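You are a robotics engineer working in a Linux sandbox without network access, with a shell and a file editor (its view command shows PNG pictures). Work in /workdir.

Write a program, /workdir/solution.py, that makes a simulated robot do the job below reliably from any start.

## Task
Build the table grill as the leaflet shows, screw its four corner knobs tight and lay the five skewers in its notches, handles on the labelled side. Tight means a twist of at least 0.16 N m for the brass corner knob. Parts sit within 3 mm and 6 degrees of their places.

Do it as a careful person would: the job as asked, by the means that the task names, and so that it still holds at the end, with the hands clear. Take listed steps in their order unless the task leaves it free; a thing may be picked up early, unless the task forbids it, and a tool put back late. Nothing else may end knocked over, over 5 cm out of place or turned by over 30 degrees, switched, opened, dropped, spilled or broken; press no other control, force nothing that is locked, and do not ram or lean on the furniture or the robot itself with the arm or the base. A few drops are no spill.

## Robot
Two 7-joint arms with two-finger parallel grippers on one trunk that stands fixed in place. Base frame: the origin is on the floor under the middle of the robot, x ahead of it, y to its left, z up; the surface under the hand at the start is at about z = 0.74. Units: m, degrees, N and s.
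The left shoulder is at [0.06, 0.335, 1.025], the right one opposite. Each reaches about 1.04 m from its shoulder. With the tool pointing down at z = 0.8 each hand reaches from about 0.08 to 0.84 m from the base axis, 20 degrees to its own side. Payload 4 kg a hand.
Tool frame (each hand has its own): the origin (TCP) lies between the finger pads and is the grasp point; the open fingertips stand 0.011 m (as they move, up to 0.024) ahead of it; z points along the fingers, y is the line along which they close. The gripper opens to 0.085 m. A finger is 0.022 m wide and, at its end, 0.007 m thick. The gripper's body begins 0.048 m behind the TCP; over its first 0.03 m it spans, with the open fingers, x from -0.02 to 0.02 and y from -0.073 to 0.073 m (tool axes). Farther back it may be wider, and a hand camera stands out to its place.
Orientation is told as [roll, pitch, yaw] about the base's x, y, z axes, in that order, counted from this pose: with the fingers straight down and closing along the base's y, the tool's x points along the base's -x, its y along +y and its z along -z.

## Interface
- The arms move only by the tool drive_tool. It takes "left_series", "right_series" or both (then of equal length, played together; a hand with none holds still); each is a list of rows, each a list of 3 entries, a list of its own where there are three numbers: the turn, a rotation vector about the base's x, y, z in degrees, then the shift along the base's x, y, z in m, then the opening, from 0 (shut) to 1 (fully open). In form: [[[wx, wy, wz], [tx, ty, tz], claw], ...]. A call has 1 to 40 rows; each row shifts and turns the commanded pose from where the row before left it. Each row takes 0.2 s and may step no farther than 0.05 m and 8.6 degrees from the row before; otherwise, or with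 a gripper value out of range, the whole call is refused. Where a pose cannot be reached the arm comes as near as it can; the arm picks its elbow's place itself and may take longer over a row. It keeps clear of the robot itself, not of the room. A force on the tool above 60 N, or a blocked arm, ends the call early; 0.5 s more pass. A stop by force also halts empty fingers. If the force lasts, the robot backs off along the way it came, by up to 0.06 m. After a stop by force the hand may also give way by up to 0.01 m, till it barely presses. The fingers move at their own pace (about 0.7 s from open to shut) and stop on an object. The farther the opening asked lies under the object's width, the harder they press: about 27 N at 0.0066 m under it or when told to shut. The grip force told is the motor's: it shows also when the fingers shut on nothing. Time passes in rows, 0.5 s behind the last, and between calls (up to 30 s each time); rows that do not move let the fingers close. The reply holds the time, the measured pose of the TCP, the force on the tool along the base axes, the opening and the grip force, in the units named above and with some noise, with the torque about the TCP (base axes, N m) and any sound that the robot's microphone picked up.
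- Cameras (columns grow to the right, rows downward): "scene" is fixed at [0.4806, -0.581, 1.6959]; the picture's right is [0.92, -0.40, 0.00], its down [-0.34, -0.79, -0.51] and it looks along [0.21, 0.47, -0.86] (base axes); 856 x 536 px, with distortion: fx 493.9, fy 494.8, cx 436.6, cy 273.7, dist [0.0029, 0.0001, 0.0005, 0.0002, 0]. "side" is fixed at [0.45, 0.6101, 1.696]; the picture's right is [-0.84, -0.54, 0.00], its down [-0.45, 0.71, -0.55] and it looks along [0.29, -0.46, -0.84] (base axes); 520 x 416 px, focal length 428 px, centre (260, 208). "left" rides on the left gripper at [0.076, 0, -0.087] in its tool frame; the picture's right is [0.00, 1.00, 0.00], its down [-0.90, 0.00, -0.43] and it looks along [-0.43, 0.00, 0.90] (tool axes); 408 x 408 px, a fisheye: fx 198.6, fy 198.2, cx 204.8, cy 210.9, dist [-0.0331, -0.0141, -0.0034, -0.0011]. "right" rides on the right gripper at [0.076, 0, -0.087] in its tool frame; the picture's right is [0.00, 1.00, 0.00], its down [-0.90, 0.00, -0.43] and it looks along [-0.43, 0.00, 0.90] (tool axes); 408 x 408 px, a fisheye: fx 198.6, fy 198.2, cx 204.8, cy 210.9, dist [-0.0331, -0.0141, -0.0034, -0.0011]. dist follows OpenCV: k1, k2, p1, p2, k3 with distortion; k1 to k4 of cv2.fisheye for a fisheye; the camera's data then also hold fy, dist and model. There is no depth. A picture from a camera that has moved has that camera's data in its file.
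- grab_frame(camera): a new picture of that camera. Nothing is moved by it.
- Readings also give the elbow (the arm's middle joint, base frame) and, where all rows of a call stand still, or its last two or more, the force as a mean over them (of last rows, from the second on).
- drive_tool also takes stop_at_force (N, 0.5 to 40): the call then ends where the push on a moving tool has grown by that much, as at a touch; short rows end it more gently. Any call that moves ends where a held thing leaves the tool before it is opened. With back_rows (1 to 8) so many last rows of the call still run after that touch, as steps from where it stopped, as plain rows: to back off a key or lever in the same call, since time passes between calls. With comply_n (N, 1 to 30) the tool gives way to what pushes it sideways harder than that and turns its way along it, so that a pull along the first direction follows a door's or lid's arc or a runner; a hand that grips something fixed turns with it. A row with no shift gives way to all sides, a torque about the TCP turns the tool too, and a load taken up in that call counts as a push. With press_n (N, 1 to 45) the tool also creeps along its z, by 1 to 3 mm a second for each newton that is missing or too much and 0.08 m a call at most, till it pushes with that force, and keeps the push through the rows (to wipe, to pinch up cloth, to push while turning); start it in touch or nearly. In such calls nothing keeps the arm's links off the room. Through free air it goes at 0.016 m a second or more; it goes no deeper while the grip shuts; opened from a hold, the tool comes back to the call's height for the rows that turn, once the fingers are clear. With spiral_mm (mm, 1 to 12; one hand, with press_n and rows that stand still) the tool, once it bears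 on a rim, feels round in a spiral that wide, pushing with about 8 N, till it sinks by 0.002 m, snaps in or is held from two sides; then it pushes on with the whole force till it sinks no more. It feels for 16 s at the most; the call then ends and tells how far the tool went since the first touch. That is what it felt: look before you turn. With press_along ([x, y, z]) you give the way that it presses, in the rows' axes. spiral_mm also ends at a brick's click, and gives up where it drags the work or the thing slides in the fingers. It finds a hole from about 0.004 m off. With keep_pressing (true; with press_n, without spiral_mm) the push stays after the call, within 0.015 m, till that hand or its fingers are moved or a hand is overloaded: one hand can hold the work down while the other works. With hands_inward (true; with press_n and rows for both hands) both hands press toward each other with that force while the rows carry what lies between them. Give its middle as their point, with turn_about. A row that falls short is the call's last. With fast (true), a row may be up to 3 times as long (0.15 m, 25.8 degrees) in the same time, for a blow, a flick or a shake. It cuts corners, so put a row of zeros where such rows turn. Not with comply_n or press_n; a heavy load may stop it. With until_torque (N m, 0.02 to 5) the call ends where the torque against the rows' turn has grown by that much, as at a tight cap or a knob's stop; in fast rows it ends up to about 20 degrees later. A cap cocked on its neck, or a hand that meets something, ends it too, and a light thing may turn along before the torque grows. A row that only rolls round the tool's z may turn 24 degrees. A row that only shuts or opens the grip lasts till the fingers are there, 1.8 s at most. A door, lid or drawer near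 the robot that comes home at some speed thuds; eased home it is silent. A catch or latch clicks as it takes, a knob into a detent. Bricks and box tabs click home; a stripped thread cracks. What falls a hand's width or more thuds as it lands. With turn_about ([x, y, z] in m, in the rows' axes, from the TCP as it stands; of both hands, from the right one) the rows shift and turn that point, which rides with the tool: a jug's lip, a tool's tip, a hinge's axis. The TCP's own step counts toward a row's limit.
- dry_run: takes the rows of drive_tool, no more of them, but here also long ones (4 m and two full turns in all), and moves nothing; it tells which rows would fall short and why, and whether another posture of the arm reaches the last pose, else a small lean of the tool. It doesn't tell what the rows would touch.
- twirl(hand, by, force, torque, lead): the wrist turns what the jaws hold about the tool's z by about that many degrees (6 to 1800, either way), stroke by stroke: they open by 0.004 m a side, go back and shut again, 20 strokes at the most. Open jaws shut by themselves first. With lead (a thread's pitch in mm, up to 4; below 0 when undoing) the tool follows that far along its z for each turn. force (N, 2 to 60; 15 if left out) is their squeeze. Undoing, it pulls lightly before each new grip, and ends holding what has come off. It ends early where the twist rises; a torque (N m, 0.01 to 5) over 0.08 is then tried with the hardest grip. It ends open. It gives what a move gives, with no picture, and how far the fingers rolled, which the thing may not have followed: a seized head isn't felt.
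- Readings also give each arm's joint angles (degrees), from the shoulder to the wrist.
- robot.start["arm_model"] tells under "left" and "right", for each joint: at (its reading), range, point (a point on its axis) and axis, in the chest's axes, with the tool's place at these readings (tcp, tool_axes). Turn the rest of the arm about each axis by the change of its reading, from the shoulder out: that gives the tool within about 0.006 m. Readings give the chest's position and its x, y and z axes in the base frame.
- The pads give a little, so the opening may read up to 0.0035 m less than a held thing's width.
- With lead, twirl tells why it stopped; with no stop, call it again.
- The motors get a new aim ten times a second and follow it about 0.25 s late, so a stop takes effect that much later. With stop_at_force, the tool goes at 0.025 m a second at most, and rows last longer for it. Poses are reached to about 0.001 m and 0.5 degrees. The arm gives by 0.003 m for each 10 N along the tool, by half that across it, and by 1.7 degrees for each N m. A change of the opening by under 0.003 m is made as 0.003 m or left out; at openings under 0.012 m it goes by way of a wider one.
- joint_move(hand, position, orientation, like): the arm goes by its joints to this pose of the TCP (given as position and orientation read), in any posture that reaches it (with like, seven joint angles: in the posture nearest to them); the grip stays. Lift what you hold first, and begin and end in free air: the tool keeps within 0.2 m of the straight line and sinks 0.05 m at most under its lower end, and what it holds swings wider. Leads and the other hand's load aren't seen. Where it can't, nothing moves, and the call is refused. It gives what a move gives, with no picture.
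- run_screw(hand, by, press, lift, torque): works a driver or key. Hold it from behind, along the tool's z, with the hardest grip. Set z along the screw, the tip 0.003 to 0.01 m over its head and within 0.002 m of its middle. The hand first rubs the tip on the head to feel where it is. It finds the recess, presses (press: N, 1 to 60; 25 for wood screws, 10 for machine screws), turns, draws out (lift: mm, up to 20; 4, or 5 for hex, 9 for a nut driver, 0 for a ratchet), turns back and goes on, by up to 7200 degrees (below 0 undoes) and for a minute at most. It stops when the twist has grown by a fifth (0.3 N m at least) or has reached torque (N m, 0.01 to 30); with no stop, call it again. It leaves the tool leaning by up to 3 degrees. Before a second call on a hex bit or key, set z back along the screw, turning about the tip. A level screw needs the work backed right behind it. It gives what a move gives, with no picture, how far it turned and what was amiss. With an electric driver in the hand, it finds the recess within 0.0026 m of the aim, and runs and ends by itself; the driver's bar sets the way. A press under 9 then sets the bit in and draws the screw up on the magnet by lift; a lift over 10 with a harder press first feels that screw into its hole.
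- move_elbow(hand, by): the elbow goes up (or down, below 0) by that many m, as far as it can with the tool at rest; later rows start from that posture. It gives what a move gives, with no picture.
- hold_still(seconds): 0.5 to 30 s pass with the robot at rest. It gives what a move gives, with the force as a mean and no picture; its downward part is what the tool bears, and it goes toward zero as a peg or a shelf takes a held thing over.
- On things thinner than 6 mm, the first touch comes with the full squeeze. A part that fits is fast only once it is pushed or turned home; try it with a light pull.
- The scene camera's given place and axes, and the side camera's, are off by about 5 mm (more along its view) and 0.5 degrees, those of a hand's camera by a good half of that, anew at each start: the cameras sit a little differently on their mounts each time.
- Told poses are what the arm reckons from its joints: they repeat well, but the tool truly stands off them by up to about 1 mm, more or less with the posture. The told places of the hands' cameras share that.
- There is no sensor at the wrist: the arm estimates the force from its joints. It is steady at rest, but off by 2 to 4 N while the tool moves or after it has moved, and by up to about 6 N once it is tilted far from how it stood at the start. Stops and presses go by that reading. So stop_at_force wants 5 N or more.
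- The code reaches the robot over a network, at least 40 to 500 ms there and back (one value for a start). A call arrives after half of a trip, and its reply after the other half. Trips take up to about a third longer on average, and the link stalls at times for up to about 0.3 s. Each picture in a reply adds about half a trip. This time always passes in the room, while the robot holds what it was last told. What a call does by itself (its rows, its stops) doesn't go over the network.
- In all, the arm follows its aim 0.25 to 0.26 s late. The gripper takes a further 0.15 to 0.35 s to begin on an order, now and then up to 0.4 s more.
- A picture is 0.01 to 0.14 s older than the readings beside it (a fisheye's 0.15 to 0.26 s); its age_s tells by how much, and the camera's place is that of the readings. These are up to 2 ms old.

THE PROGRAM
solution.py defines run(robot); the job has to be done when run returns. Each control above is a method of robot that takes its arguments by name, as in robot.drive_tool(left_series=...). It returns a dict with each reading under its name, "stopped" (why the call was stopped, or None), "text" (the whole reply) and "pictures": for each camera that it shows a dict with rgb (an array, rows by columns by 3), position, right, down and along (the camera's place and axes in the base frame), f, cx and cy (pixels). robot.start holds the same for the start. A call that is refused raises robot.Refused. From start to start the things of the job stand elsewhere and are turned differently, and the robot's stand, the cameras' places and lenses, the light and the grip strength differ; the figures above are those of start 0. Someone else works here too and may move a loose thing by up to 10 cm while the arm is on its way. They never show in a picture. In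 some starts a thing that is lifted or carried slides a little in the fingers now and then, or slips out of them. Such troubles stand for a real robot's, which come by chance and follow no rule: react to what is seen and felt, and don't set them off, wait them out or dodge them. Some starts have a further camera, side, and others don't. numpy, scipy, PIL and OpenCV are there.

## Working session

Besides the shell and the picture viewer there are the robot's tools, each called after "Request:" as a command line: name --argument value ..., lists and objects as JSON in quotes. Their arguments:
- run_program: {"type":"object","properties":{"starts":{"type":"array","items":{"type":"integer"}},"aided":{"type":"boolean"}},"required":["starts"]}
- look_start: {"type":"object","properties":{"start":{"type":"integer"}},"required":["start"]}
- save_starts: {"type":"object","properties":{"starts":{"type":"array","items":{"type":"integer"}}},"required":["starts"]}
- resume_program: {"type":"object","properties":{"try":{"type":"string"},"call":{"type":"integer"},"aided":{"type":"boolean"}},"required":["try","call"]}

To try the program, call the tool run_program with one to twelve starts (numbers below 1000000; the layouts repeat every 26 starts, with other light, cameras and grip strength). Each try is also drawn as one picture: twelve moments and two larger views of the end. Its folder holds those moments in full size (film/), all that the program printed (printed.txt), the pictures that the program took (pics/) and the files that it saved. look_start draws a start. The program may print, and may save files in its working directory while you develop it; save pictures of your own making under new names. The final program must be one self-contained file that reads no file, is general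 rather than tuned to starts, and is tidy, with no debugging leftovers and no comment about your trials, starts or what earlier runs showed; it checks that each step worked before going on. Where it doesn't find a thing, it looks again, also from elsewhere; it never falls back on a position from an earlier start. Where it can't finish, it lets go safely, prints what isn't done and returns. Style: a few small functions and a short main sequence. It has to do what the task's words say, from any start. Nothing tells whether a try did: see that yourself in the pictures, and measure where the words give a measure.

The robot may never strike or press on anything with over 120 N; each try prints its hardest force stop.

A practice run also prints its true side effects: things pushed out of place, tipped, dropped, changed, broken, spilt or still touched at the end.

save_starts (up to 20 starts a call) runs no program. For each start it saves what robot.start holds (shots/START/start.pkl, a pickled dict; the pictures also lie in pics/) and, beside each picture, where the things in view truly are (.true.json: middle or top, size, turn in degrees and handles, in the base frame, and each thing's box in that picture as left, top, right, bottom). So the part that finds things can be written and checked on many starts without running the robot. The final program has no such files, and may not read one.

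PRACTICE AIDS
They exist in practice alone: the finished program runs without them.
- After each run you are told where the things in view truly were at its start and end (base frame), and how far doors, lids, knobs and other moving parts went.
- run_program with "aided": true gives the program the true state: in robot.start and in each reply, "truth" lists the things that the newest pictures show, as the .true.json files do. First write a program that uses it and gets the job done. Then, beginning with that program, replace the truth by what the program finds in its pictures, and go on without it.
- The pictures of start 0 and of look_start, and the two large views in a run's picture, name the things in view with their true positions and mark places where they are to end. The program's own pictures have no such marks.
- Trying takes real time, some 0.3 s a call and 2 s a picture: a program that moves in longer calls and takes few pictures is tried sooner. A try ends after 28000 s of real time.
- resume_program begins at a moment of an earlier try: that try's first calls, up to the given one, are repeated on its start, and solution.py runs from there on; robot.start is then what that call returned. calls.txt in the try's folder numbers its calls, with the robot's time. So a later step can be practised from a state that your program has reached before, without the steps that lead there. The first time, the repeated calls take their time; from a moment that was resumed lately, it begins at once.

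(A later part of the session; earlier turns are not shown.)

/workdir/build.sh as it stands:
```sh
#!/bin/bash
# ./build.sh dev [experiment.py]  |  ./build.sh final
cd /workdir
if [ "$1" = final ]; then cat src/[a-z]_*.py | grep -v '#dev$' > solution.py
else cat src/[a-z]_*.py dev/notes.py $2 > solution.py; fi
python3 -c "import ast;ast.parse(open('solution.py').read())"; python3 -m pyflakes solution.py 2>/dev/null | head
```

```bash
cd /workdir && for s in 131 133 136; do grep -v "travel\|merits\|shut in\|long wall [01]\.\|line up\| pan \|slid \|held " runs/032_start$s/log.txt | cut -c1-150 | grep -A34 "STAGED DROP long" | head -34; echo; done
```

```text
 259 c102 p35 STAGED DROP long wall 1 [669. 194. 920.]
 260 c102 p35 !! While fitting long wall 1: the long wall has slipped from the hand.
 276 c107 p38   found long wall [661. 158. 753.] err [ 0.9 -0.1 -0.1] yaw 0.2 tilt 110.2/110.0
 276 c117 p38 plan long wall left 37.0 False [661. 158. 753.] lean 90 slant 20 [518.  90. 741.]
 296 c119 p40   refined 1.29 1.24 long wall [661. 158. 753.] err [ 0.6 -0.4 -0. ] yaw 0.2 tilt 110.0/110.0
 296 c128 p40 plan long wall left 37.2 False [661. 158. 753.] lean 90 slant 20 [518.  88. 741.]
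 311 c130 p41   refined 1.29 1.29 long wall [661. 158. 753.] err [ 0.7 -0.4 -0.1] yaw 0.2 tilt 109.9/110.0
 321 c130 p41   gap 0.066 short [-0.  -0.3 -0.2  0.1 -0.3  0.2]
 323 c130 p41 !! While fitting long wall 1: the long wall has slipped from the hand.
 339 c134 p44   found long wall [663. 155. 753.] err [ 0.1 -0.3  0.6] yaw -0.1 tilt 109.1/109.0
 339 c145 p44 plan long wall left 37.7 False [663. 155. 753.] lean 90 slant 20 [518.  87. 741.]
 360 c146 p46   refined 1.19 1.20 long wall [663. 155. 753.] err [-0.1 -0.2  0.7] yaw -0.0 tilt 109.0/109.0
 360 c155 p46 plan long wall left 38.1 False [663. 155. 753.] lean 90 slant 20 [518.  90. 741.]
 373 c156 p47   refined 1.16 1.14 long wall [663. 155. 752.] err [ 0.  -0.4  0.5] yaw -0.1 tilt 108.9/109.0
 383 c156 p47   gap 0.066 short [-0.6  0.3  1.   0.2 -0.3 -0.2]
 386 c157 p47 !! While fitting long wall 1: the long wall has slipped from the hand.
 401 c160 p50   found long wall [665. 156. 754.] err [ 0.1 -0.8  0.7] yaw 0.0 tilt 110.5/110.0
 401 c169 p50 plan long wall left 36.9 False [665. 156. 754.] lean 90 slant 20 [518.  88. 741.]
 420 c170 p52   refined 1.27 1.31 long wall [665. 156. 754.] err [ 0.1 -0.6  0.9] yaw 0.1 tilt 110.5/110.0
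 420 c177 p52 plan long wall left 37.7 False [665. 156. 754.] lean 90 slant 20 [518.  79. 741.]
 432 c178 p53   refined 1.24 1.16 long wall [665. 156. 754.] err [ 0.2 -0.8  0.7] yaw 0.0 tilt 110.4/110.0
 442 c178 p53   gap 0.0444 short [-0.3 -0.1  0.6 -0.4 -0.   0.1]
 442 c178 p53 !! While fitting long wall 1: the long wall is not where it was.
 457 c181 p56   found long wall [667. 157. 754.] err [ 0.3 -0.4  0.3] yaw -0.2 tilt 112.2/112.0
 457 c183 p56 plan long wall right 4.7 True [671. 247. 778.] lean 44 slant 0 
 474 c185 p58   refined 1.08 1.09 long wall [670. 247. 778.] err [-0.1 -0.   0.1] yaw 0.0 tilt 1.1/0.0
 474 c185 p58 plan long wall right 4.7 True [670. 247. 778.] lean 44 slant 0 
 479 c185 p58   elbow right [0.1149, 0.0792, 1.1089]
 483 c187 p59   refined 1.06 1.13 long wall [670. 247. 778.] err [-0.3  0.1 -0.2] yaw 0.0 tilt 1.0/0.0
 493 c187 p59   gap 0.0021 short [ 0.6 -0.  -0.1  0.  -0.2 -0.1]
 530 c191 p65   feet [67.2 66.2] [-0.4  0.1  0.7 -0.2 -0.2  0. ] [-2.7, 1.0, -6.6]
 551 c194 p68   refined 1.08 1.04 long wall [770. -16. 816.] err [-0.1 -0.5  1. ] yaw 0.0 tilt 0.3/0.0
 551 c197 p68 plan long wall right 17.8 False [667. 157. 754.] lean 90 slant 10 [518.  62. 741.]
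 564 c199 p70   refined 1.19 1.19 long wall [668. 157. 754.] err [ 0.6  0.4 -0.1] yaw -0.1 tilt 112.1/112.0

 368 c124 p49 STAGED DROP long wall 10 [652. 230. 928.]
 370 c124 p49 !! While fitting long wall 2: the long wall has slipped from the hand.
 384 c130 p52   found long wall [605. 213. 766.] err [-0.2 -0.1  0. ] yaw 0.4 tilt 116.1/115.0
 384 c131 p52 plan long wall right 12.3 False [605. 213. 766.] lean 90 slant 0 [ 562. -428.  741.]
 402 c133 p54   refined 1.02 0.75 long wall [606. 213. 766.] err [0.8 0.1 0.3] yaw 0.3 tilt 115.3/115.0
 402 c134 p54 plan long wall right 12.5 False [606. 213. 766.] lean 90 slant 0 [ 566. -428.  741.]
 408 c136 p55   refined 1.01 1.00 long wall [606. 213. 766.] err [0.8 0.1 0.2] yaw 0.3 tilt 115.3/115.0
 418 c136 p55   gap 0.0701 short [ 0.2  0.5  0.3  0.4 -0.   0.1]
 420 c136 p55 !! While fitting long wall 2: the long wall has slipped from the hand.
 441 c141 p58   found long wall [604. 210. 765.] err [ 0.4 -0.5 -0.3] yaw -0.2 tilt 116.9/116.0
 441 c142 p58 plan long wall right 12.3 False [604. 210. 765.] lean 90 slant 0 [ 560. -428.  741.]
 458 c144 p60   refined 1.05 0.85 long wall [605. 211. 765.] err [ 0.9 -0.3  0.5] yaw -0.2 tilt 116.3/116.0
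 458 c146 p60 plan long wall right 11.9 False [605. 211. 765.] lean 90 slant 0 [ 564. -428.  741.]
 464 c147 p61   refined 1.03 1.02 long wall [605. 211. 765.] err [ 0.8 -0.   0.3] yaw -0.3 tilt 116.2/116.0
 474 c147 p61   gap 0.0701 short [ 0.8  0.5  0.4 -0.1 -0.2  0.3]
 477 c147 p61 !! While fitting long wall 2: the long wall has slipped from the hand.
 496 c151 p64   found long wall [602. 208. 763.] err [ 0.1 -1.5  0.4] yaw 0.1 tilt 118.2/117.0
 496 c152 p64 plan long wall right 12.9 False [602. 208. 763.] lean 90 slant 0 [ 520. -229.  741.]
 511 c154 p66   refined 1.17 1.16 long wall [603. 209. 763.] err [ 0.8 -1.2  0.2] yaw 0.1 tilt 117.9/117.0
 511 c156 p66 plan long wall right 12.9 False [603. 209. 763.] lean 90 slant 0 [ 563. -428.  741.]
 519 c157 p67   refined 1.10 0.97 long wall [603. 209. 763.] err [ 0.7 -0.7  0.2] yaw 0.1 tilt 117.8/117.0
 529 c157 p67   gap 0.0701 short [ 0.5  0.3 -0.4 -0.  -0.1 -0.2]
 530 c157 p67 !! While fitting long wall 2: the long wall has slipped from the hand.
 548 c161 p70   found long wall [602. 209. 763.] err [ 0.3  0.2 -0.3] yaw -0.0 tilt 119.1/118.0
 548 c162 p70 plan long wall right 13.5 False [602. 209. 763.] lean 90 slant 0 [ 520. -229.  741.]
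 563 c164 p72   refined 1.18 1.17 long wall [602. 209. 763.] err [ 0.5 -0.3  0. ] yaw 0.0 tilt 118.2/118.0
 563 c166 p72 plan long wall left 13.1 False [602. 209. 763.] lean 90 slant 0 [ 520. -123.  741.]
 574 c168 p73   refined 1.12 0.98 long wall [602. 209. 763.] err [ 0.4 -0.2  0. ] yaw -0.0 tilt 118.1/118.0
 584 c168 p73   gap 0.0701 short [-0.4  0.3  0.9 -0.1 -0.4  0.2]
 596 c170 p73 plan long wall left 3.1 True [ 485. -124.  744.] lean 15 slant 58 
 605 c171 p75   refined 1.04 1.10 long wall [ 485. -125.  741.] err [-0.1 -0.7 -0.1] yaw -0.5 tilt 89.9/90.0
 605 c171 p75 plan long wall left 3.0 True [ 485. -125.  741.] lean 15 slant 58 
 608 c173 p76   refined 1.10 1.23 long wall [ 485. -125.  741.] err [-0.1 -0.7 -0.1] yaw -0.5 tilt 89.7/90.0
 618 c173 p76   gap 0.0204 short [-0.2  0.9  0.5 -0.2  0.1 -0. ]

 288 c102 p35 STAGED DROP long wall 2 [671. 195. 958.]
 290 c102 p35 !! While fitting long wall 1: the long wall has slipped from the hand.
 308 c106 p38   found long wall [659. 221. 782.] err [-0.1  0.7  0.4] yaw -0.1 tilt 49.2/49.0
 308 c114 p38 plan long wall left 35.0 False [659. 221. 782.] lean 90 slant 20 [554. 546. 741.]
 328 c116 p40   refined 1.08 1.01 long wall [659. 221. 783.] err [-0.1  0.6  0.5] yaw -0.0 tilt 49.1/49.0
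 328 c126 p40 plan long wall left 35.4 False [659. 221. 783.] lean 90 slant 20 [553. 546. 741.]
 344 c128 p41   refined 1.04 1.00 long wall [659. 220. 782.] err [-0.3  0.4  0.4] yaw -0.0 tilt 48.8/49.0
 355 c128 p41   gap 0.0531 short [ 0.3 -0.6  0.6 -0.1 -0.3  0.1]
 355 c128 p41 !! While fitting long wall 1: the long wall is not where it was.
 512 c150 p74 plan long wall right 4.7 True [671. 248. 777.] lean 44 slant 0 
 527 c152 p76   refined 0.73 0.63 long wall [679. 250. 786.] err [9.5 1.9 8.4] yaw 0.1 tilt 2.9/2.0
 527 c152 p76 plan long wall right 4.7 True [679. 250. 786.] lean 44 slant 0 
 534 c153 p77   refined 0.84 1.12 long wall [681. 250. 788.] err [11.   1.8  9.9] yaw 0.1 tilt 3.5/2.0
 549 c153 p77   gap 0.0096 short [ 1.1  1.2  0.9 -0.3  0.3  0.2]
 549 c153 p77 !! While fitting long wall 1: the long wall is not where it was.
 569 c159 p80   found long wall [670. 248. 778.] err [-0.1 -0.3  0.2] yaw 0.1 tilt 1.7/2.0
 611 c166 p90   found long wall [660. 243. 740.] err [  1.3  16.1 -29.5] yaw 0.6 tilt 85.4/34.0
 611 c167 p90 plan long wall right 4.7 True [670. 248. 778.] lean 44 slant 0 
 625 c168 p92   refined 0.76 0.54 long wall [675. 250. 787.] err [5.  1.5 8.8] yaw 0.0 tilt 2.6/2.0
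 625 c168 p92 plan long wall right 5.7 True [675. 250. 787.] lean 44 slant 0 
 632 c170 p93   refined 0.80 1.00 long wall [675. 250. 788.] err [ 5.   1.7 10. ] yaw -0.0 tilt 3.2/2.0
 643 c170 p93   gap 0.004 short [ 0.2  1.1 -0.1 -0.1 -0.3 -0.1]
 690 c175 p101   feet [67.4 67. ] [ 0.1 -0.1  1.2 -0.2 -0.1  0. ] [2.0, -1.3, -1.8]
 712 c179 p104   refined 1.10 1.11 long wall [770. -15. 815.] err [0.8 1.1 0.3] yaw -0.0 tilt 0.1/0.0
 712 c181 p104 !! While fitting long wall 2: there is no way to move the long wall.
 738 c185 p107   found long wall [659. 235. 762.] err [ 0.1  0.4 -0.5] yaw -0.1 tilt 53.0/53.0
 738 c187 p107 plan long wall left 2.4 True [659. 235. 762.] lean 15 slant 39 
 752 c188 p109   refined 1.03 1.02 long wall [659. 236. 762.] err [-0.1  0.6 -0.5] yaw 0.1 tilt 53.3/53.0
 752 c188 p109 plan long wall left 2.8 True [659. 236. 762.] lean 15 slant 39 
 758 c190 p110   refined 1.02 1.03 long wall [659. 236. 762.] err [-0.1  0.5 -0.4] yaw 0.0 tilt 53.3/53.0
 769 c190 p110   gap 0.0106 short [-0.3 -0.6 -0.7  0.3  0.   0.3]
 816 c196 p118   feet [66.7 68. ] [-0.4  0.1  1.3 -0.2  0.3 -0.1] [-0.5, 2.9, -2.3]
 837 c199 p121   refined 1.04 0.85 long wall [641. -15. 815.] err [ 0.7 -0.2  0.4] yaw -0.1 tilt 0.4/0.0
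 837 c200 p121 plan end wall right 1.0 True [554.  65. 778.] lean 15 slant 0 
```

```bash
cd /workdir && ./build.sh final && python3 tmp/lint.py; cp solution.py tmp/final_b.py; wc -l solution.py; grep -n "note(\|judge\|truth\|#dev\|open(\|pickle\|start [0-9]" solution.py; sed -n 1,75p solution.py; diff tmp/final_a.py tmp/final_b.py | grep -c '^[<>]'
```

```text
undefined []
never used ['run']
attrs never read set()
unused in fallen {'pose'}
unused in lookalikes {'upset'}
max line 145 over 130: 20 over 120: 61
2077 solution.py
"""Builds the table grill: grates, long walls, end walls, corner knobs, skewers.

The hand cameras find every part by fitting its model to their pictures. A planner picks the hand and the grasp,
with a regrasp on the table where one grasp won't do. Every step is checked and redone if need be.
Lengths are in metres and angles in degrees, except in the part drawings, which are in millimetres.
"""
import collections
import contextlib
import functools
import itertools

import cv2
import numpy as np
from scipy.ndimage import map_coordinates
from scipy.spatial.transform import Rotation

cv2.setNumThreads(1)
X, Y, Z = np.eye(3)
MM = 0.001
TABLE = 0.74
PLUS_MINUS = (1, -1)


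class Trouble(Exception):
    """A step did not work out; the job goes on from a fresh look."""


class Stuck(Trouble):
    """An arm did not get where it was sent."""


class NoWay(Trouble):
    """An arm has no clear way to a pose."""


class Gone(Trouble):
    """A thing is not where it was last seen."""

    def __str__(self):
        return f"the {self.args[0].kind.name} is not where it was"


class Slip(Gone):
    """A part is no longer in the hand."""

    def __str__(self):
        return f"the {self.args[0].kind.name} has slipped from the hand"


class OutOfReach(Gone):
    """A part can't be moved from where it seems to be."""

    def __str__(self):
        return f"there is no way to move the {self.args[0].kind.name}"


# ---------------------------------------------------------------- geometry

def vec(*values):
    return np.array(values, float)


def norm(v):
    return np.sqrt(dot(v, v))


def dot(a, b):
    return np.einsum("...i,...i", a, b)


def unit(v):
    return v / (norm(v)[..., None] + 1e-12)


def sin(degrees):
73
```

Request:
run_program --starts '[142,143,144,145,146,147,148,149,150,151,152,153]' --aided false

```text
start 142: the program ran to its end; ended at 2031 s after 810 calls; force stops 0; side effects: none; picture: runs/033_start142/film.png
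truly, at the start (base frame, m): notched grill wall middle [0.67, 0.245, 0.778], turned 0.0 degrees; grill end wall middle [0.538, 0.141, 0.761], turned 0.0 degrees; cast charcoal grate middle [0.581, 0.393, 0.754], turned -173.0 degrees; notched grill wall middle [0.67, 0.297, 0.778], turned 0.0 degrees; grill end wall middle [0.505, -0.091, 0.747], turned -91.0 degrees; cast charcoal grate middle [0.844, 0.418, 0.754], turned 138.0 degrees; dark-handled skewer middle [0.7, -0.177, 0.76], turned -90.0 degrees; dark-handled skewer middle [0.7, -0.221, 0.76], turned -90.0 degrees; dark-handled skewer middle [0.7, -0.265, 0.76], turned -90.0 degrees; dark-handled skewer middle [0.7, -0.309, 0.76], turned -90.0 degrees; dark-handled skewer middle [0.7, -0.353, 0.76], turned -90.0 degrees; brass corner knob middle [0.613, -0.435, 0.752], turned -96.0 degrees; brass corner knob middle [0.601, -0.022, 0.752], turned -137.0 degrees; brass corner knob middle [0.596, 0.058, 0.752], turned -33.0 degrees; brass corner knob middle [0.695, -0.425, 0.752], turned 168.0 degrees; table grill pan middle [0.705, 0.035, 0.801], turned -90.0 degrees
truly, at the end (base frame, m): notched grill wall middle [0.769, 0.034, 0.815], turned -90.0 degrees; grill end wall middle [0.704, -0.11, 0.815], turned 0.0 degrees; cast charcoal grate middle [0.705, -0.027, 0.788], turned 90.0 degrees; notched grill wall middle [0.639, 0.035, 0.815], turned -90.0 degrees; grill end wall middle [0.705, 0.179, 0.815], turned -180.0 degrees; cast charcoal grate middle [0.705, 0.095, 0.788], turned 90.0 degrees; dark-handled skewer middle [0.683, -0.054, 0.842], turned -90.0 degrees; dark-handled skewer middle [0.683, 0.122, 0.842], turned -90.0 degrees; dark-handled skewer middle [0.684, 0.078, 0.842], turned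 -90.0 degrees; dark-handled skewer middle [0.683, 0.035, 0.842], turned -90.0 degrees; dark-handled skewer middle [0.683, -0.009, 0.842], turned -90.0 degrees; brass corner knob middle [0.64, 0.165, 0.862], turned -135.0 degrees; brass corner knob middle [0.639, -0.095, 0.862], turned -141.0 degrees; brass corner knob middle [0.77, 0.165, 0.862], turned -52.0 degrees; brass corner knob middle [0.769, -0.095, 0.862], turned -88.0 degrees
While fitting end wall 1: the end wall has slipped from the hand.
While fitting knob 1: the knob has slipped from the hand.
The grill is built, its knobs are tight and the skewers lie in it.

start 143: the program ran to its end; ended at 1783 s after 831 calls; force stops 0; side effects: none; picture: runs/033_start143/film.png
truly, at the start (base frame, m): notched grill wall middle [0.67, 0.245, 0.778], turned 0.0 degrees; grill end wall middle [0.553, 0.2, 0.747], turned 4.0 degrees; cast charcoal grate middle [0.571, 0.443, 0.754], turned 84.0 degrees; notched grill wall middle [0.67, 0.297, 0.778], turned 0.0 degrees; grill end wall middle [0.541, -0.045, 0.778], turned -90.0 degrees; cast charcoal grate middle [0.878, 0.479, 0.754], turned 86.0 degrees; dark-handled skewer middle [0.754, -0.164, 0.759], turned -105.0 degrees; dark-handled skewer middle [0.748, -0.435, 0.745], turned -106.0 degrees; dark-handled skewer middle [0.7, -0.265, 0.76], turned -90.0 degrees; dark-handled skewer middle [0.7, -0.309, 0.76], turned -90.0 degrees; dark-handled skewer middle [0.7, -0.353, 0.76], turned -90.0 degrees; brass corner knob middle [0.542, -0.263, 0.752], turned 35.0 degrees; brass corner knob middle [0.554, 0.055, 0.752], turned 31.0 degrees; brass corner knob middle [0.506, -0.428, 0.752], turned 134.0 degrees; brass corner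 knob middle [0.495, -0.101, 0.752], turned -156.0 degrees; table grill pan middle [0.705, 0.035, 0.801], turned -90.0 degrees
truly, at the end (base frame, m): notched grill wall middle [0.77, 0.034, 0.815], turned -90.0 degrees; grill end wall middle [0.705, 0.178, 0.815], turned -180.0 degrees; cast charcoal grate middle [0.705, -0.027, 0.788], turned 90.0 degrees; notched grill wall middle [0.64, 0.034, 0.815], turned -90.0 degrees; grill end wall middle [0.705, -0.109, 0.815], turned 0.0 degrees; cast charcoal grate middle [0.705, 0.096, 0.788], turned 90.0 degrees; dark-handled skewer middle [0.684, -0.01, 0.842], turned -90.0 degrees; dark-handled skewer middle [0.683, -0.053, 0.842], turned -90.0 degrees; dark-handled skewer middle [0.685, 0.123, 0.842], turned -90.0 degrees; dark-handled skewer middle [0.684, 0.078, 0.842], turned -90.0 degrees; dark-handled skewer middle [0.684, 0.034, 0.842], turned -90.0 degrees; brass corner knob middle [0.64, 0.165, 0.862], turned 15.0 degrees; brass corner knob middle [0.77, -0.095, 0.862], turned -23.0 degrees; brass corner knob middle [0.64, -0.095, 0.862], turned 54.0 degrees; brass corner knob middle [0.77, 0.165, 0.862], turned 161.0 degrees
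While fitting knob 1: the knob is not where it was.
While fitting skewer 4: the fingers met something on the way to the skewer.
The grill is built, its knobs are tight and the skewers lie in it.

start 144: the program ran to its end; ended at 2157 s after 885 calls; force stops 0; side effects: none; picture: runs/033_start144/film.png
truly, at the start (base frame, m): notched grill wall middle [0.67, 0.345, 0.778], turned 0.0 degrees; grill end wall middle [0.561, 0.2, 0.761], turned -81.0 degrees; cast charcoal grate middle [0.674, 0.611, 0.754], turned -115.0 degrees; notched grill wall middle [0.67, 0.397, 0.778], turned 0.0 degrees; grill end wall middle [0.556, 0.062, 0.761], turned -86.0 degrees; cast charcoal grate middle [0.925, 0.508, 0.754], turned 98.0 degrees; dark-handled skewer middle [0.7, -0.077, 0.76], turned -90.0 degrees; dark-handled skewer middle [0.7, -0.121, 0.76], turned -90.0 degrees; dark-handled skewer middle [0.7, -0.165, 0.76], turned -90.0 degrees; dark-handled skewer middle [0.7, -0.209, 0.76], turned -90.0 degrees; dark-handled skewer middle [0.7, -0.253, 0.76], turned -90.0 degrees; brass corner knob middle [0.516, 0.035, 0.752], turned 0.0 degrees; brass corner knob middle [0.633, -0.339, 0.752], turned -91.0 degrees; brass corner knob middle [0.643, -0.041, 0.752], turned -175.0 degrees; brass corner knob middle [0.807, -0.344, 0.752], turned 136.0 degrees; table grill pan middle [0.705, 0.135, 0.801], turned -90.0 degrees
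truly, at the end (base frame, m): notched grill wall middle [0.77, 0.135, 0.815], turned -90.0 degrees; grill end wall middle [0.705, 0.279, 0.815], turned 180.0 degrees; cast charcoal grate middle [0.704, 0.073, 0.788], turned -90.0 degrees; notched grill wall middle [0.64, 0.136, 0.815], turned -90.0 degrees; grill end wall middle [0.705, -0.009, 0.815], turned 0.0 degrees; cast charcoal grate middle [0.705, 0.195, 0.788], turned 90.0 degrees; dark-handled skewer middle [0.684, 0.048, 0.842], turned -90.0 degrees; dark-handled skewer middle [0.684, 0.224, 0.842], turned -90.0 degrees; dark-handled skewer middle [0.684, 0.179, 0.842], turned -90.0 degrees; dark-handled skewer middle [0.683, 0.136, 0.842], turned -90.0 degrees; dark-handled skewer middle [0.684, 0.091, 0.842], turned -90.0 degrees; brass corner knob middle [0.64, 0.005, 0.862], turned -139.0 degrees; brass corner knob middle [0.77, 0.265, 0.862], turned -104.0 degrees; brass corner knob middle [0.77, 0.005, 0.862], turned 107.0 degrees; brass corner knob middle [0.64, 0.265, 0.862], turned -98.0 degrees
While fitting grate 2: the left arm stopped short: stopped in row 8 (left hand): the arm was blocked; the commanded pose is now the measured one.
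While fitting end wall 2: the end wall has slipped from the hand.
While fitting knob 1: the knob has slipped from the hand.
While fitting knob 1: the knob lies otherwise than it seemed.
While fitting knob 1: the knob is not where it was.
While fitting knob 1: the knob is not where it was.
The grill is built, its knobs are tight and the skewers lie in it.

start 145: the program ran to its end; ended at 1920 s after 836 calls; force stops 0; side effects: none; picture: runs/033_start145/film.png
truly, at the start (base frame, m): notched grill wall middle [0.67, 0.345, 0.778], turned 0.0 degrees; grill end wall middle [0.531, 0.251, 0.761], turned -16.0 degrees; cast charcoal grate middle [0.608, 0.607, 0.754], turned -95.0 degrees; notched grill wall middle [0.67, 0.397, 0.778], turned 0.0 degrees; grill end wall middle [0.559, 0.109, 0.751], turned 94.0 degrees; cast charcoal grate middle [0.859, 0.561, 0.754], turned -116.0 degrees; dark-handled skewer middle [0.821, 0.112, 0.745], turned -11.0 degrees; dark-handled skewer middle [0.7, -0.121, 0.76], turned -90.0 degrees; dark-handled skewer middle [0.7, -0.165, 0.76], turned -90.0 degrees; dark-handled skewer middle [0.7, -0.209, 0.76], turned -90.0 degrees; dark-handled skewer middle [0.7, -0.253, 0.76], turned -90.0 degrees; brass corner knob middle [0.53, -0.31, 0.752], turned 39.0 degrees; brass corner knob middle [0.611, -0.312, 0.752], turned 114.0 degrees; brass corner knob middle [0.531, -0.017, 0.752], turned -170.0 degrees; brass corner knob middle [0.699, -0.344, 0.752], turned 148.0 degrees; table grill pan middle [0.705, 0.135, 0.801], turned -90.0 degrees
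truly, at the end (base frame, m): notched grill wall middle [0.77, 0.135, 0.815], turned -90.0 degrees; grill end wall middle [0.705, -0.009, 0.815], turned 0.0 degrees; cast charcoal grate middle [0.705, 0.074, 0.788], turned -90.0 degrees; notched grill wall middle [0.64, 0.135, 0.815], turned -90.0 degrees; grill end wall middle [0.705, 0.279, 0.815], turned 180.0 degrees; cast charcoal grate middle [0.705, 0.195, 0.788], turned -90.0 degrees; dark-handled skewer middle [0.684, 0.223, 0.842], turned -90.0 degrees; dark-handled skewer middle [0.685, 0.179, 0.842], turned -90.0 degrees; dark-handled skewer middle [0.684, 0.136, 0.842], turned -90.0 degrees; dark-handled skewer middle [0.685, 0.091, 0.842], turned -90.0 degrees; dark-handled skewer middle [0.684, 0.047, 0.842], turned -90.0 degrees; brass corner knob middle [0.64, 0.265, 0.862], turned 45.0 degrees; brass corner knob middle [0.64, 0.005, 0.862], turned -100.0 degrees; brass corner knob middle [0.77, 0.265, 0.862], turned 137.0 degrees; brass corner knob middle [0.77, 0.005, 0.862], turned -105.0 degrees
While fitting grate 1: there is no way to move the skewer.
The grill is built, its knobs are tight and the skewers lie in it.

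start 146: the program ran to its end; ended at 1894 s after 868 calls; force stops 0; side effects: none; picture: runs/033_start146/film.png
truly, at the start (base frame, m): notched grill wall middle [0.672, 0.345, 0.778], turned 0.0 degrees; grill end wall middle [0.514, 0.296, 0.747], turned 93.0 degrees; cast charcoal grate middle [0.579, 0.544, 0.754], turned 160.0 degrees; notched grill wall middle [0.67, 0.397, 0.778], turned 0.0 degrees; grill end wall middle [0.549, 0.091, 0.752], turned -101.0 degrees; cast charcoal grate middle [0.843, 0.54, 0.754], turned -179.0 degrees; dark-handled skewer middle [0.833, 0.112, 0.745], turned 7.0 degrees; dark-handled skewer middle [0.7, -0.121, 0.76], turned -90.0 degrees; dark-handled skewer middle [0.765, -0.194, 0.76], turned 84.0 degrees; dark-handled skewer middle [0.717, -0.343, 0.745], turned 93.0 degrees; dark-handled skewer middle [0.7, -0.253, 0.76], turned -90.0 degrees; brass corner knob middle [0.523, -0.055, 0.752], turned -87.0 degrees; brass corner knob middle [0.521, -0.226, 0.752], turned -24.0 degrees; brass corner knob middle [0.715, -0.036, 0.752], turned -108.0 degrees; brass corner knob middle [0.593, -0.008, 0.752], turned 162.0 degrees; table grill pan middle [0.705, 0.135, 0.801], turned -90.0 degrees
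truly, at the end (base frame, m): notched grill wall middle [0.77, 0.135, 0.815], turned -90.0 degrees; grill end wall middle [0.705, -0.009, 0.815], turned 0.0 degrees; cast charcoal grate middle [0.706, 0.073, 0.788], turned 90.0 degrees; notched grill wall middle [0.64, 0.135, 0.815], turned -90.0 degrees; grill end wall middle [0.705, 0.279, 0.815], turned -180.0 degrees; cast charcoal grate middle [0.704, 0.195, 0.788], turned 90.0 degrees; dark-handled skewer middle [0.683, 0.179, 0.842], turned -90.0 degrees; dark-handled skewer middle [0.684, 0.223, 0.842], turned -90.0 degrees; dark-handled skewer middle [0.684, 0.091, 0.842], turned -90.0 degrees; dark-handled skewer middle [0.684, 0.047, 0.842], turned -90.0 degrees; dark-handled skewer middle [0.683, 0.135, 0.842], turned -90.0 degrees; brass corner knob middle [0.77, 0.265, 0.862], turned -142.0 degrees; brass corner knob middle [0.64, 0.265, 0.862], turned -24.0 degrees; brass corner knob middle [0.64, 0.005, 0.862], turned -108.0 degrees; brass corner knob middle [0.77, 0.005, 0.862], turned -131.0 degrees
While fitting end wall 2: the end wall has slipped from the hand.
The grill is built, its knobs are tight and the skewers lie in it.

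start 147: the program ran to its end; ended at 1972 s after 859 calls; force stops 0; side effects: none; picture: runs/033_start147/film.png
truly, at the start (base frame, m): notched grill wall middle [0.67, 0.345, 0.778], turned 0.0 degrees; grill end wall middle [0.543, 0.234, 0.761], turned 85.0 degrees; cast charcoal grate middle [0.59, 0.502, 0.754], turned 45.0 degrees; notched grill wall middle [0.67, 0.397, 0.778], turned 0.0 degrees; grill end wall middle [0.555, 0.019, 0.761], turned -124.0 degrees; cast charcoal grate middle [0.833, 0.532, 0.754], turned 100.0 degrees; dark-handled skewer middle [0.7, -0.077, 0.76], turned -90.0 degrees; dark-handled skewer middle [0.7, -0.121, 0.76], turned -90.0 degrees; dark-handled skewer middle [0.7, -0.165, 0.76], turned -90.0 degrees; dark-handled skewer middle [0.7, -0.209, 0.76], turned -90.0 degrees; dark-handled skewer middle [0.7, -0.253, 0.76], turned -90.0 degrees; brass corner knob middle [0.706, -0.027, 0.752], turned -4.0 degrees; brass corner knob middle [0.514, 0.112, 0.752], turned 46.0 degrees; brass corner knob middle [0.634, -0.347, 0.752], turned -56.0 degrees; brass corner knob middle [0.816, 0.077, 0.752], turned -65.0 degrees; table grill pan middle [0.705, 0.135, 0.801], turned -90.0 degrees
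truly, at the end (base frame, m): notched grill wall middle [0.77, 0.135, 0.815], turned -90.0 degrees; grill end wall middle [0.705, 0.278, 0.815], turned 180.0 degrees; cast charcoal grate middle [0.705, 0.073, 0.788], turned 90.0 degrees; notched grill wall middle [0.64, 0.135, 0.815], turned -90.0 degrees; grill end wall middle [0.706, -0.009, 0.815], turned 0.0 degrees; cast charcoal grate middle [0.706, 0.195, 0.788], turned 90.0 degrees; dark-handled skewer middle [0.684, 0.046, 0.842], turned -90.0 degrees; dark-handled skewer middle [0.684, 0.223, 0.842], turned -90.0 degrees; dark-handled skewer middle [0.683, 0.179, 0.842], turned -90.0 degrees; dark-handled skewer middle [0.684, 0.136, 0.842], turned -90.0 degrees; dark-handled skewer middle [0.684, 0.091, 0.842], turned -90.0 degrees; brass corner knob middle [0.64, 0.005, 0.862], turned -81.0 degrees; brass corner knob middle [0.77, 0.265, 0.862], turned -155.0 degrees; brass corner knob middle [0.77, 0.005, 0.862], turned 44.0 degrees; brass corner knob middle [0.64, 0.265, 0.862], turned -79.0 degrees
While fitting knob 3: the knob has slipped from the hand.
The grill is built, its knobs are tight and the skewers lie in it.

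start 148: the program ran to its end; ended at 2021 s after 796 calls; force stops 0; side effects: none; picture: runs/033_start148/film.png
truly, at the start (base frame, m): notched grill wall middle [0.67, 0.195, 0.778], turned 0.0 degrees; grill end wall middle [0.506, 0.114, 0.747], turned -91.0 degrees; cast charcoal grate middle [0.617, 0.429, 0.754], turned 48.0 degrees; notched grill wall middle [0.67, 0.247, 0.778], turned 0.0 degrees; grill end wall middle [0.557, -0.165, 0.751], turned 83.0 degrees; cast charcoal grate middle [0.91, 0.294, 0.754], turned -38.0 degrees; dark-handled skewer middle [0.826, 0.05, 0.745], turned -170.0 degrees; dark-handled skewer middle [0.7, -0.271, 0.76], turned -90.0 degrees; dark-handled skewer middle [0.633, -0.468, 0.745], turned 87.0 degrees; dark-handled skewer middle [0.7, -0.359, 0.76], turned -90.0 degrees; dark-handled skewer middle [0.7, -0.403, 0.76], turned -90.0 degrees; brass corner knob middle [0.596, -0.135, 0.752], turned -127.0 degrees; brass corner knob middle [0.578, -0.021, 0.752], turned 54.0 degrees; brass corner knob middle [0.515, -0.346, 0.752], turned -160.0 degrees; brass corner knob middle [0.545, -0.261, 0.752], turned 159.0 degrees
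truly, at the end (base frame, m): notched grill wall middle [0.769, -0.015, 0.815], turned 90.0 degrees; grill end wall middle [0.705, 0.129, 0.815], turned -180.0 degrees; cast charcoal grate middle [0.705, -0.077, 0.788], turned 90.0 degrees; notched grill wall middle [0.639, -0.015, 0.815], turned -90.0 degrees; grill end wall middle [0.704, -0.159, 0.815], turned 0.0 degrees; cast charcoal grate middle [0.705, 0.046, 0.788], turned -90.0 degrees; dark-handled skewer middle [0.683, -0.058, 0.842], turned -90.0 degrees; dark-handled skewer middle [0.684, 0.073, 0.842], turned -90.0 degrees; dark-handled skewer middle [0.683, -0.104, 0.842], turned -90.0 degrees; dark-handled skewer middle [0.683, 0.029, 0.842], turned -90.0 degrees; dark-handled skewer middle [0.683, -0.015, 0.842], turned -90.0 degrees; brass corner knob middle [0.77, -0.145, 0.862], turned -47.0 degrees; brass corner knob middle [0.77, 0.115, 0.862], turned -5.0 degrees; brass corner knob middle [0.64, 0.115, 0.862], turned -19.0 degrees; brass corner knob middle [0.64, -0.145, 0.862], turned 100.0 degrees
The grill is built, its knobs are tight and the skewers lie in it.

start 149: the program ran to its end; ended at 1731 s after 798 calls; force stops 0; side effects: none; picture: runs/033_start149/film.png
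truly, at the start (base frame, m): notched grill wall middle [0.67, 0.195, 0.778], turned 0.0 degrees; grill end wall middle [0.538, 0.099, 0.761], turned -20.0 degrees; cast charcoal grate middle [0.574, 0.471, 0.754], turned 157.0 degrees; notched grill wall middle [0.67, 0.247, 0.778], turned 0.0 degrees; grill end wall middle [0.687, -0.206, 0.759], turned -2.0 degrees; cast charcoal grate middle [0.868, 0.391, 0.754], turned -25.0 degrees; dark-handled skewer middle [0.823, -0.091, 0.745], turned 11.0 degrees; dark-handled skewer middle [0.7, -0.271, 0.76], turned -90.0 degrees; dark-handled skewer middle [0.7, -0.315, 0.76], turned -90.0 degrees; dark-handled skewer middle [0.7, -0.359, 0.76], turned -90.0 degrees; dark-handled skewer middle [0.7, -0.403, 0.76], turned -90.0 degrees; brass corner knob middle [0.606, -0.47, 0.752], turned -13.0 degrees; brass corner knob middle [0.495, -0.084, 0.752], turned 18.0 degrees; brass corner knob middle [0.763, -0.478, 0.752], turned -113.0 degrees; brass corner knob middle [0.525, -0.026, 0.752], turned -92.0 degrees; table grill pan middle [0.705, -0.015, 0.801], turned -90.0 degrees
truly, at the end (base frame, m): notched grill wall middle [0.769, -0.015, 0.815], turned 90.0 degrees; grill end wall middle [0.705, 0.129, 0.815], turned 180.0 degrees; cast charcoal grate middle [0.705, -0.077, 0.788], turned 90.0 degrees; notched grill wall middle [0.639, -0.015, 0.815], turned -90.0 degrees; grill end wall middle [0.705, -0.159, 0.815], turned 0.0 degrees; cast charcoal grate middle [0.704, 0.046, 0.788], turned -90.0 degrees; dark-handled skewer middle [0.683, -0.103, 0.842], turned -90.0 degrees; dark-handled skewer middle [0.684, 0.073, 0.842], turned -90.0 degrees; dark-handled skewer middle [0.683, 0.029, 0.842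], turned -90.0 degrees; dark-handled skewer middle [0.683, -0.015, 0.842], turned -90.0 degrees; dark-handled skewer middle [0.684, -0.06, 0.842], turned -90.0 degrees; brass corner knob middle [0.64, 0.115, 0.862], turned -32.0 degrees; brass corner knob middle [0.77, 0.115, 0.862], turned -41.0 degrees; brass corner knob middle [0.639, -0.145, 0.862], turned -52.0 degrees; brass corner knob middle [0.769, -0.145, 0.862], turned 167.0 degrees
While fitting grate 1: the grate has slipped from the hand.
The grill is built, its knobs are tight and the skewers lie in it.

start 150: the program ran to its end; ended at 1788 s after 796 calls; force stops 0; side effects: none; picture: runs/033_start150/film.png
truly, at the start (base frame, m): notched grill wall middle [0.67, 0.195, 0.778], turned 0.0 degrees; grill end wall middle [0.498, 0.019, 0.747], turned -84.0 degrees; cast charcoal grate middle [0.616, 0.38, 0.754], turned -141.0 degrees; notched grill wall middle [0.67, 0.247, 0.778], turned 0.0 degrees; grill end wall middle [0.571, -0.169, 0.748], turned -90.0 degrees; cast charcoal grate middle [0.814, 0.398, 0.754], turned -93.0 degrees; dark-handled skewer middle [0.774, -0.471, 0.745], turned 75.0 degrees; dark-handled skewer middle [0.829, -0.084, 0.745], turned -165.0 degrees; dark-handled skewer middle [0.7, -0.315, 0.76], turned -90.0 degrees; dark-handled skewer middle [0.7, -0.359, 0.76], turned -90.0 degrees; dark-handled skewer middle [0.7, -0.403, 0.76], turned -90.0 degrees; brass corner knob middle [0.616, 0.15, 0.752], turned -174.0 degrees; brass corner knob middle [0.516, -0.165, 0.752], turned 125.0 degrees; brass corner knob middle [0.598, 0.008, 0.752], turned 24.0 degrees; brass corner knob middle [0.542, -0.486, 0.752], turned -73.0 degrees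; table grill pan middle [0.705, -0.015, 0.801], turned -90.0 degrees
truly, at the end (base frame, m): notched grill wall middle [0.769, -0.015, 0.815], turned 90.0 degrees; grill end wall middle [0.704, -0.159, 0.815], turned 0.0 degrees; cast charcoal grate middle [0.705, 0.046, 0.788], turned -90.0 degrees; notched grill wall middle [0.639, -0.015, 0.815], turned -90.0 degrees; grill end wall middle [0.705, 0.129, 0.815], turned -180.0 degrees; cast charcoal grate middle [0.705, -0.077, 0.788], turned -90.0 degrees; dark-handled skewer middle [0.684, -0.104, 0.842], turned -89.0 degrees; dark-handled skewer middle [0.684, -0.059, 0.842], turned -90.0 degrees; dark-handled skewer middle [0.683, 0.073, 0.842], turned -90.0 degrees; dark-handled skewer middle [0.684, 0.029, 0.842], turned -90.0 degrees; dark-handled skewer middle [0.684, -0.016, 0.842], turned -90.0 degrees; brass corner knob middle [0.769, 0.115, 0.862], turned -114.0 degrees; brass corner knob middle [0.639, 0.114, 0.862], turned 66.0 degrees; brass corner knob middle [0.77, -0.145, 0.862], turned 65.0 degrees; brass corner knob middle [0.64, -0.146, 0.862], turned -132.0 degrees
The grill is built, its knobs are tight and the skewers lie in it.

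start 151: the program ran to its end; ended at 1682 s after 794 calls; force stops 0; side effects: none; picture: runs/033_start151/film.png
truly, at the start (base frame, m): notched grill wall middle [0.67, 0.245, 0.778], turned 0.0 degrees; grill end wall middle [0.553, 0.086, 0.761], turned -155.0 degrees; cast charcoal grate middle [0.574, 0.399, 0.754], turned -71.0 degrees; notched grill wall middle [0.67, 0.297, 0.778], turned 0.0 degrees; grill end wall middle [0.549, -0.053, 0.761], turned 79.0 degrees; cast charcoal grate middle [0.74, 0.436, 0.754], turned -86.0 degrees; dark-handled skewer middle [0.7, -0.177, 0.76], turned -90.0 degrees; dark-handled skewer middle [0.7, -0.221, 0.76], turned -90.0 degrees; dark-handled skewer middle [0.7, -0.265, 0.76], turned -90.0 degrees; dark-handled skewer middle [0.7, -0.309, 0.76], turned -90.0 degrees; dark-handled skewer middle [0.7, -0.443, 0.745], turned -55.0 degrees; brass corner knob middle [0.541, -0.142, 0.752], turned -61.0 degrees; brass corner knob middle [0.544, -0.217, 0.752], turned -108.0 degrees; brass corner knob middle [0.601, -0.1, 0.752], turned 111.0 degrees; brass corner knob middle [0.559, -0.442, 0.752], turned -68.0 degrees; table grill pan middle [0.705, 0.035, 0.801], turned -90.0 degrees
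truly, at the end (base frame, m): notched grill wall middle [0.769, 0.035, 0.815], turned -90.0 degrees; grill end wall middle [0.704, 0.179, 0.815], turned -180.0 degrees; cast charcoal grate middle [0.704, 0.095, 0.788], turned -90.0 degrees; notched grill wall middle [0.639, 0.034, 0.815], turned -90.0 degrees; grill end wall middle [0.705, -0.109, 0.815], turned 0.0 degrees; cast charcoal grate middle [0.705, -0.027, 0.788], turned -90.0 degrees; dark-handled skewer middle [0.684, -0.01, 0.842], turned -90.0 degrees; dark-handled skewer middle [0.683, 0.123, 0.842], turned -90.0 degrees; dark-handled skewer middle [0.684, 0.079, 0.842], turned -89.0 degrees; dark-handled skewer middle [0.684, 0.035, 0.842], turned -90.0 degrees; dark-handled skewer middle [0.684, -0.053, 0.842], turned -90.0 degrees; brass corner knob middle [0.769, 0.165, 0.862], turned -92.0 degrees; brass corner knob middle [0.77, -0.095, 0.862], turned -49.0 degrees; brass corner knob middle [0.639, 0.165, 0.862], turned 92.0 degrees; brass corner knob middle [0.64, -0.095, 0.862], turned 73.0 degrees
While fitting knob 1: the knob is not where it was.
The grill is built, its knobs are tight and the skewers lie in it.

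start 152: the program ran to its end; ended at 1832 s after 807 calls; force stops 0; side effects: none; picture: runs/033_start152/film.png
truly, at the start (base frame, m): notched grill wall middle [0.67, 0.245, 0.778], turned 0.0 degrees; grill end wall middle [0.509, 0.055, 0.747], turned -78.0 degrees; cast charcoal grate middle [0.596, 0.429, 0.754], turned 63.0 degrees; notched grill wall middle [0.67, 0.297, 0.778], turned 0.0 degrees; grill end wall middle [0.552, -0.075, 0.761], turned 156.0 degrees; cast charcoal grate middle [0.87, 0.443, 0.754], turned 92.0 degrees; dark-handled skewer middle [0.7, -0.177, 0.76], turned -90.0 degrees; dark-handled skewer middle [0.756, -0.146, 0.745], turned 88.0 degrees; dark-handled skewer middle [0.724, -0.436, 0.745], turned -64.0 degrees; dark-handled skewer middle [0.7, -0.309, 0.76], turned -90.0 degrees; dark-handled skewer middle [0.773, -0.242, 0.76], turned 95.0 degrees; brass corner knob middle [0.599, 0.017, 0.752], turned 21.0 degrees; brass corner knob middle [0.819, 0.002, 0.752], turned 81.0 degrees; brass corner knob middle [0.53, -0.316, 0.752], turned 5.0 degrees; brass corner knob middle [0.538, -0.169, 0.752], turned -115.0 degrees; table grill pan middle [0.705, 0.035, 0.801], turned -90.0 degrees
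truly, at the end (base frame, m): notched grill wall middle [0.77, 0.034, 0.815], turned -90.0 degrees; grill end wall middle [0.705, 0.179, 0.815], turned -180.0 degrees; cast charcoal grate middle [0.704, -0.026, 0.788], turned 90.0 degrees; notched grill wall middle [0.64, 0.035, 0.815], turned -90.0 degrees; grill end wall middle [0.705, -0.109, 0.815], turned 0.0 degrees; cast charcoal grate middle [0.705, 0.096, 0.788], turned 90.0 degrees; dark-handled skewer middle [0.684, 0.079, 0.842], turned -90.0 degrees; dark-handled skewer middle [0.684, -0.009, 0.842], turned -90.0 degrees; dark-handled skewer middle [0.685, 0.035, 0.842], turned -90.0 degrees; dark-handled skewer middle [0.684, 0.123, 0.842], turned -90.0 degrees; dark-handled skewer middle [0.684, -0.053, 0.842], turned -90.0 degrees; brass corner knob middle [0.77, 0.165, 0.862], turned -19.0 degrees; brass corner knob middle [0.77, -0.095, 0.862], turned 92.0 degrees; brass corner knob middle [0.64, -0.095, 0.862], turned -75.0 degrees; brass corner knob middle [0.64, 0.165, 0.862], turned -155.0 degrees
The grill is built, its knobs are tight and the skewers lie in it.

start 153: the program ran to its end; ended at 1853 s after 806 calls; force stops 0; side effects: none; picture: runs/033_start153/film.png
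truly, at the start (base frame, m): notched grill wall middle [0.67, 0.245, 0.778], turned 0.0 degrees; grill end wall middle [0.547, 0.144, 0.761], turned -13.0 degrees; cast charcoal grate middle [0.557, 0.5, 0.754], turned -36.0 degrees; notched grill wall middle [0.67, 0.297, 0.778], turned 0.0 degrees; grill end wall middle [0.507, 0.009, 0.747], turned -98.0 degrees; cast charcoal grate middle [0.753, 0.436, 0.754], turned 176.0 degrees; dark-handled skewer middle [0.7, -0.177, 0.76], turned -90.0 degrees; dark-handled skewer middle [0.7, -0.221, 0.76], turned -90.0 degrees; dark-handled skewer middle [0.7, -0.265, 0.76], turned -90.0 degrees; dark-handled skewer middle [0.692, -0.398, 0.745], turned -94.0 degrees; dark-handled skewer middle [0.655, -0.126, 0.745], turned 89.0 degrees; brass corner knob middle [0.523, -0.3, 0.752], turned -95.0 degrees; brass corner knob middle [0.523, -0.252, 0.752], turned -63.0 degrees; brass corner knob middle [0.676, -0.502, 0.752], turned -20.0 degrees; brass corner knob middle [0.53, -0.189, 0.752], turned 165.0 degrees; table grill pan middle [0.705, 0.035, 0.801], turned -90.0 degrees
truly, at the end (base frame, m): notched grill wall middle [0.769, 0.035, 0.815], turned -90.0 degrees; grill end wall middle [0.704, 0.179, 0.815], turned -180.0 degrees; cast charcoal grate middle [0.705, 0.096, 0.788], turned -90.0 degrees; notched grill wall middle [0.639, 0.035, 0.815], turned -90.0 degrees; grill end wall middle [0.705, -0.109, 0.815], turned 0.0 degrees; cast charcoal grate middle [0.705, -0.026, 0.788], turned 90.0 degrees; dark-handled skewer middle [0.682, 0.036, 0.842], turned -90.0 degrees; dark-handled skewer middle [0.683, 0.124, 0.842], turned -90.0 degrees; dark-handled skewer middle [0.683, 0.079, 0.842],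 turned -90.0 degrees; dark-handled skewer middle [0.684, -0.008, 0.842], turned -90.0 degrees; dark-handled skewer middle [0.682, -0.053, 0.842], turned -90.0 degrees; brass corner knob middle [0.769, -0.095, 0.862], turned 5.0 degrees; brass corner knob middle [0.639, 0.165, 0.862], turned -104.0 degrees; brass corner knob middle [0.639, -0.095, 0.862], turned 99.0 degrees; brass corner knob middle [0.769, 0.165, 0.862], turned 146.0 degrees
While fitting end wall 2: the end wall is not where it was.
While fitting knob 1: the knob is not where it was.
The grill is built, its knobs are tight and the skewers lie in it.
```

```bash
cd /workdir; cmp solution.py tmp/final_b.py && echo same; wc -l solution.py; ls runs | tail -20
```

```text
same
2077 solution.py
032_start134
032_start135
032_start136
032_start137
032_start138
032_start139
032_start140
032_start141
033_start142
033_start143
033_start144
033_start145
033_start146
033_start147
033_start148
033_start149
033_start150
033_start151
033_start152
033_start153
```

```bash
cd /workdir; ls runs/033_start142 runs/033_start142/film; for d in runs/033_start*; do echo $d $(grep -c twirl $d/calls.txt); done; grep twirl runs/033_start142/calls.txt | cut -c1-400; cat runs/033_start144/printed.txt | head -60
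```

```text
runs/033_start142:
calls.txt
film
film.png
pics
printed.txt
solution.py

runs/033_start142/film:
00_0s.png
01_48s.png
02_115s.png
03_194s.png
04_302s.png
05_484s.png
06_671s.png
07_943s.png
08_1164s.png
09_1441s.png
10_1692s.png
11_2031s.png
runs/033_start142 4
runs/033_start143 4
runs/033_start144 4
runs/033_start145 4
runs/033_start146 4
runs/033_start147 4
runs/033_start148 4
runs/033_start149 4
runs/033_start150 4
runs/033_start151 4
runs/033_start152 4
runs/033_start153 4
406 989.5 s twirl
469 1201.3 s twirl
530 1402.5 s twirl
599 1606.0 s twirl
While fitting grate 2: the left arm stopped short: stopped in row 8 (left hand): the arm was blocked; the commanded pose is now the measured one.
While fitting end wall 2: the end wall has slipped from the hand.
While fitting knob 1: the knob has slipped from the hand.
While fitting knob 1: the knob lies otherwise than it seemed.
While fitting knob 1: the knob is not where it was.
While fitting knob 1: the knob is not where it was.
The grill is built, its knobs are tight and the skewers lie in it.
```

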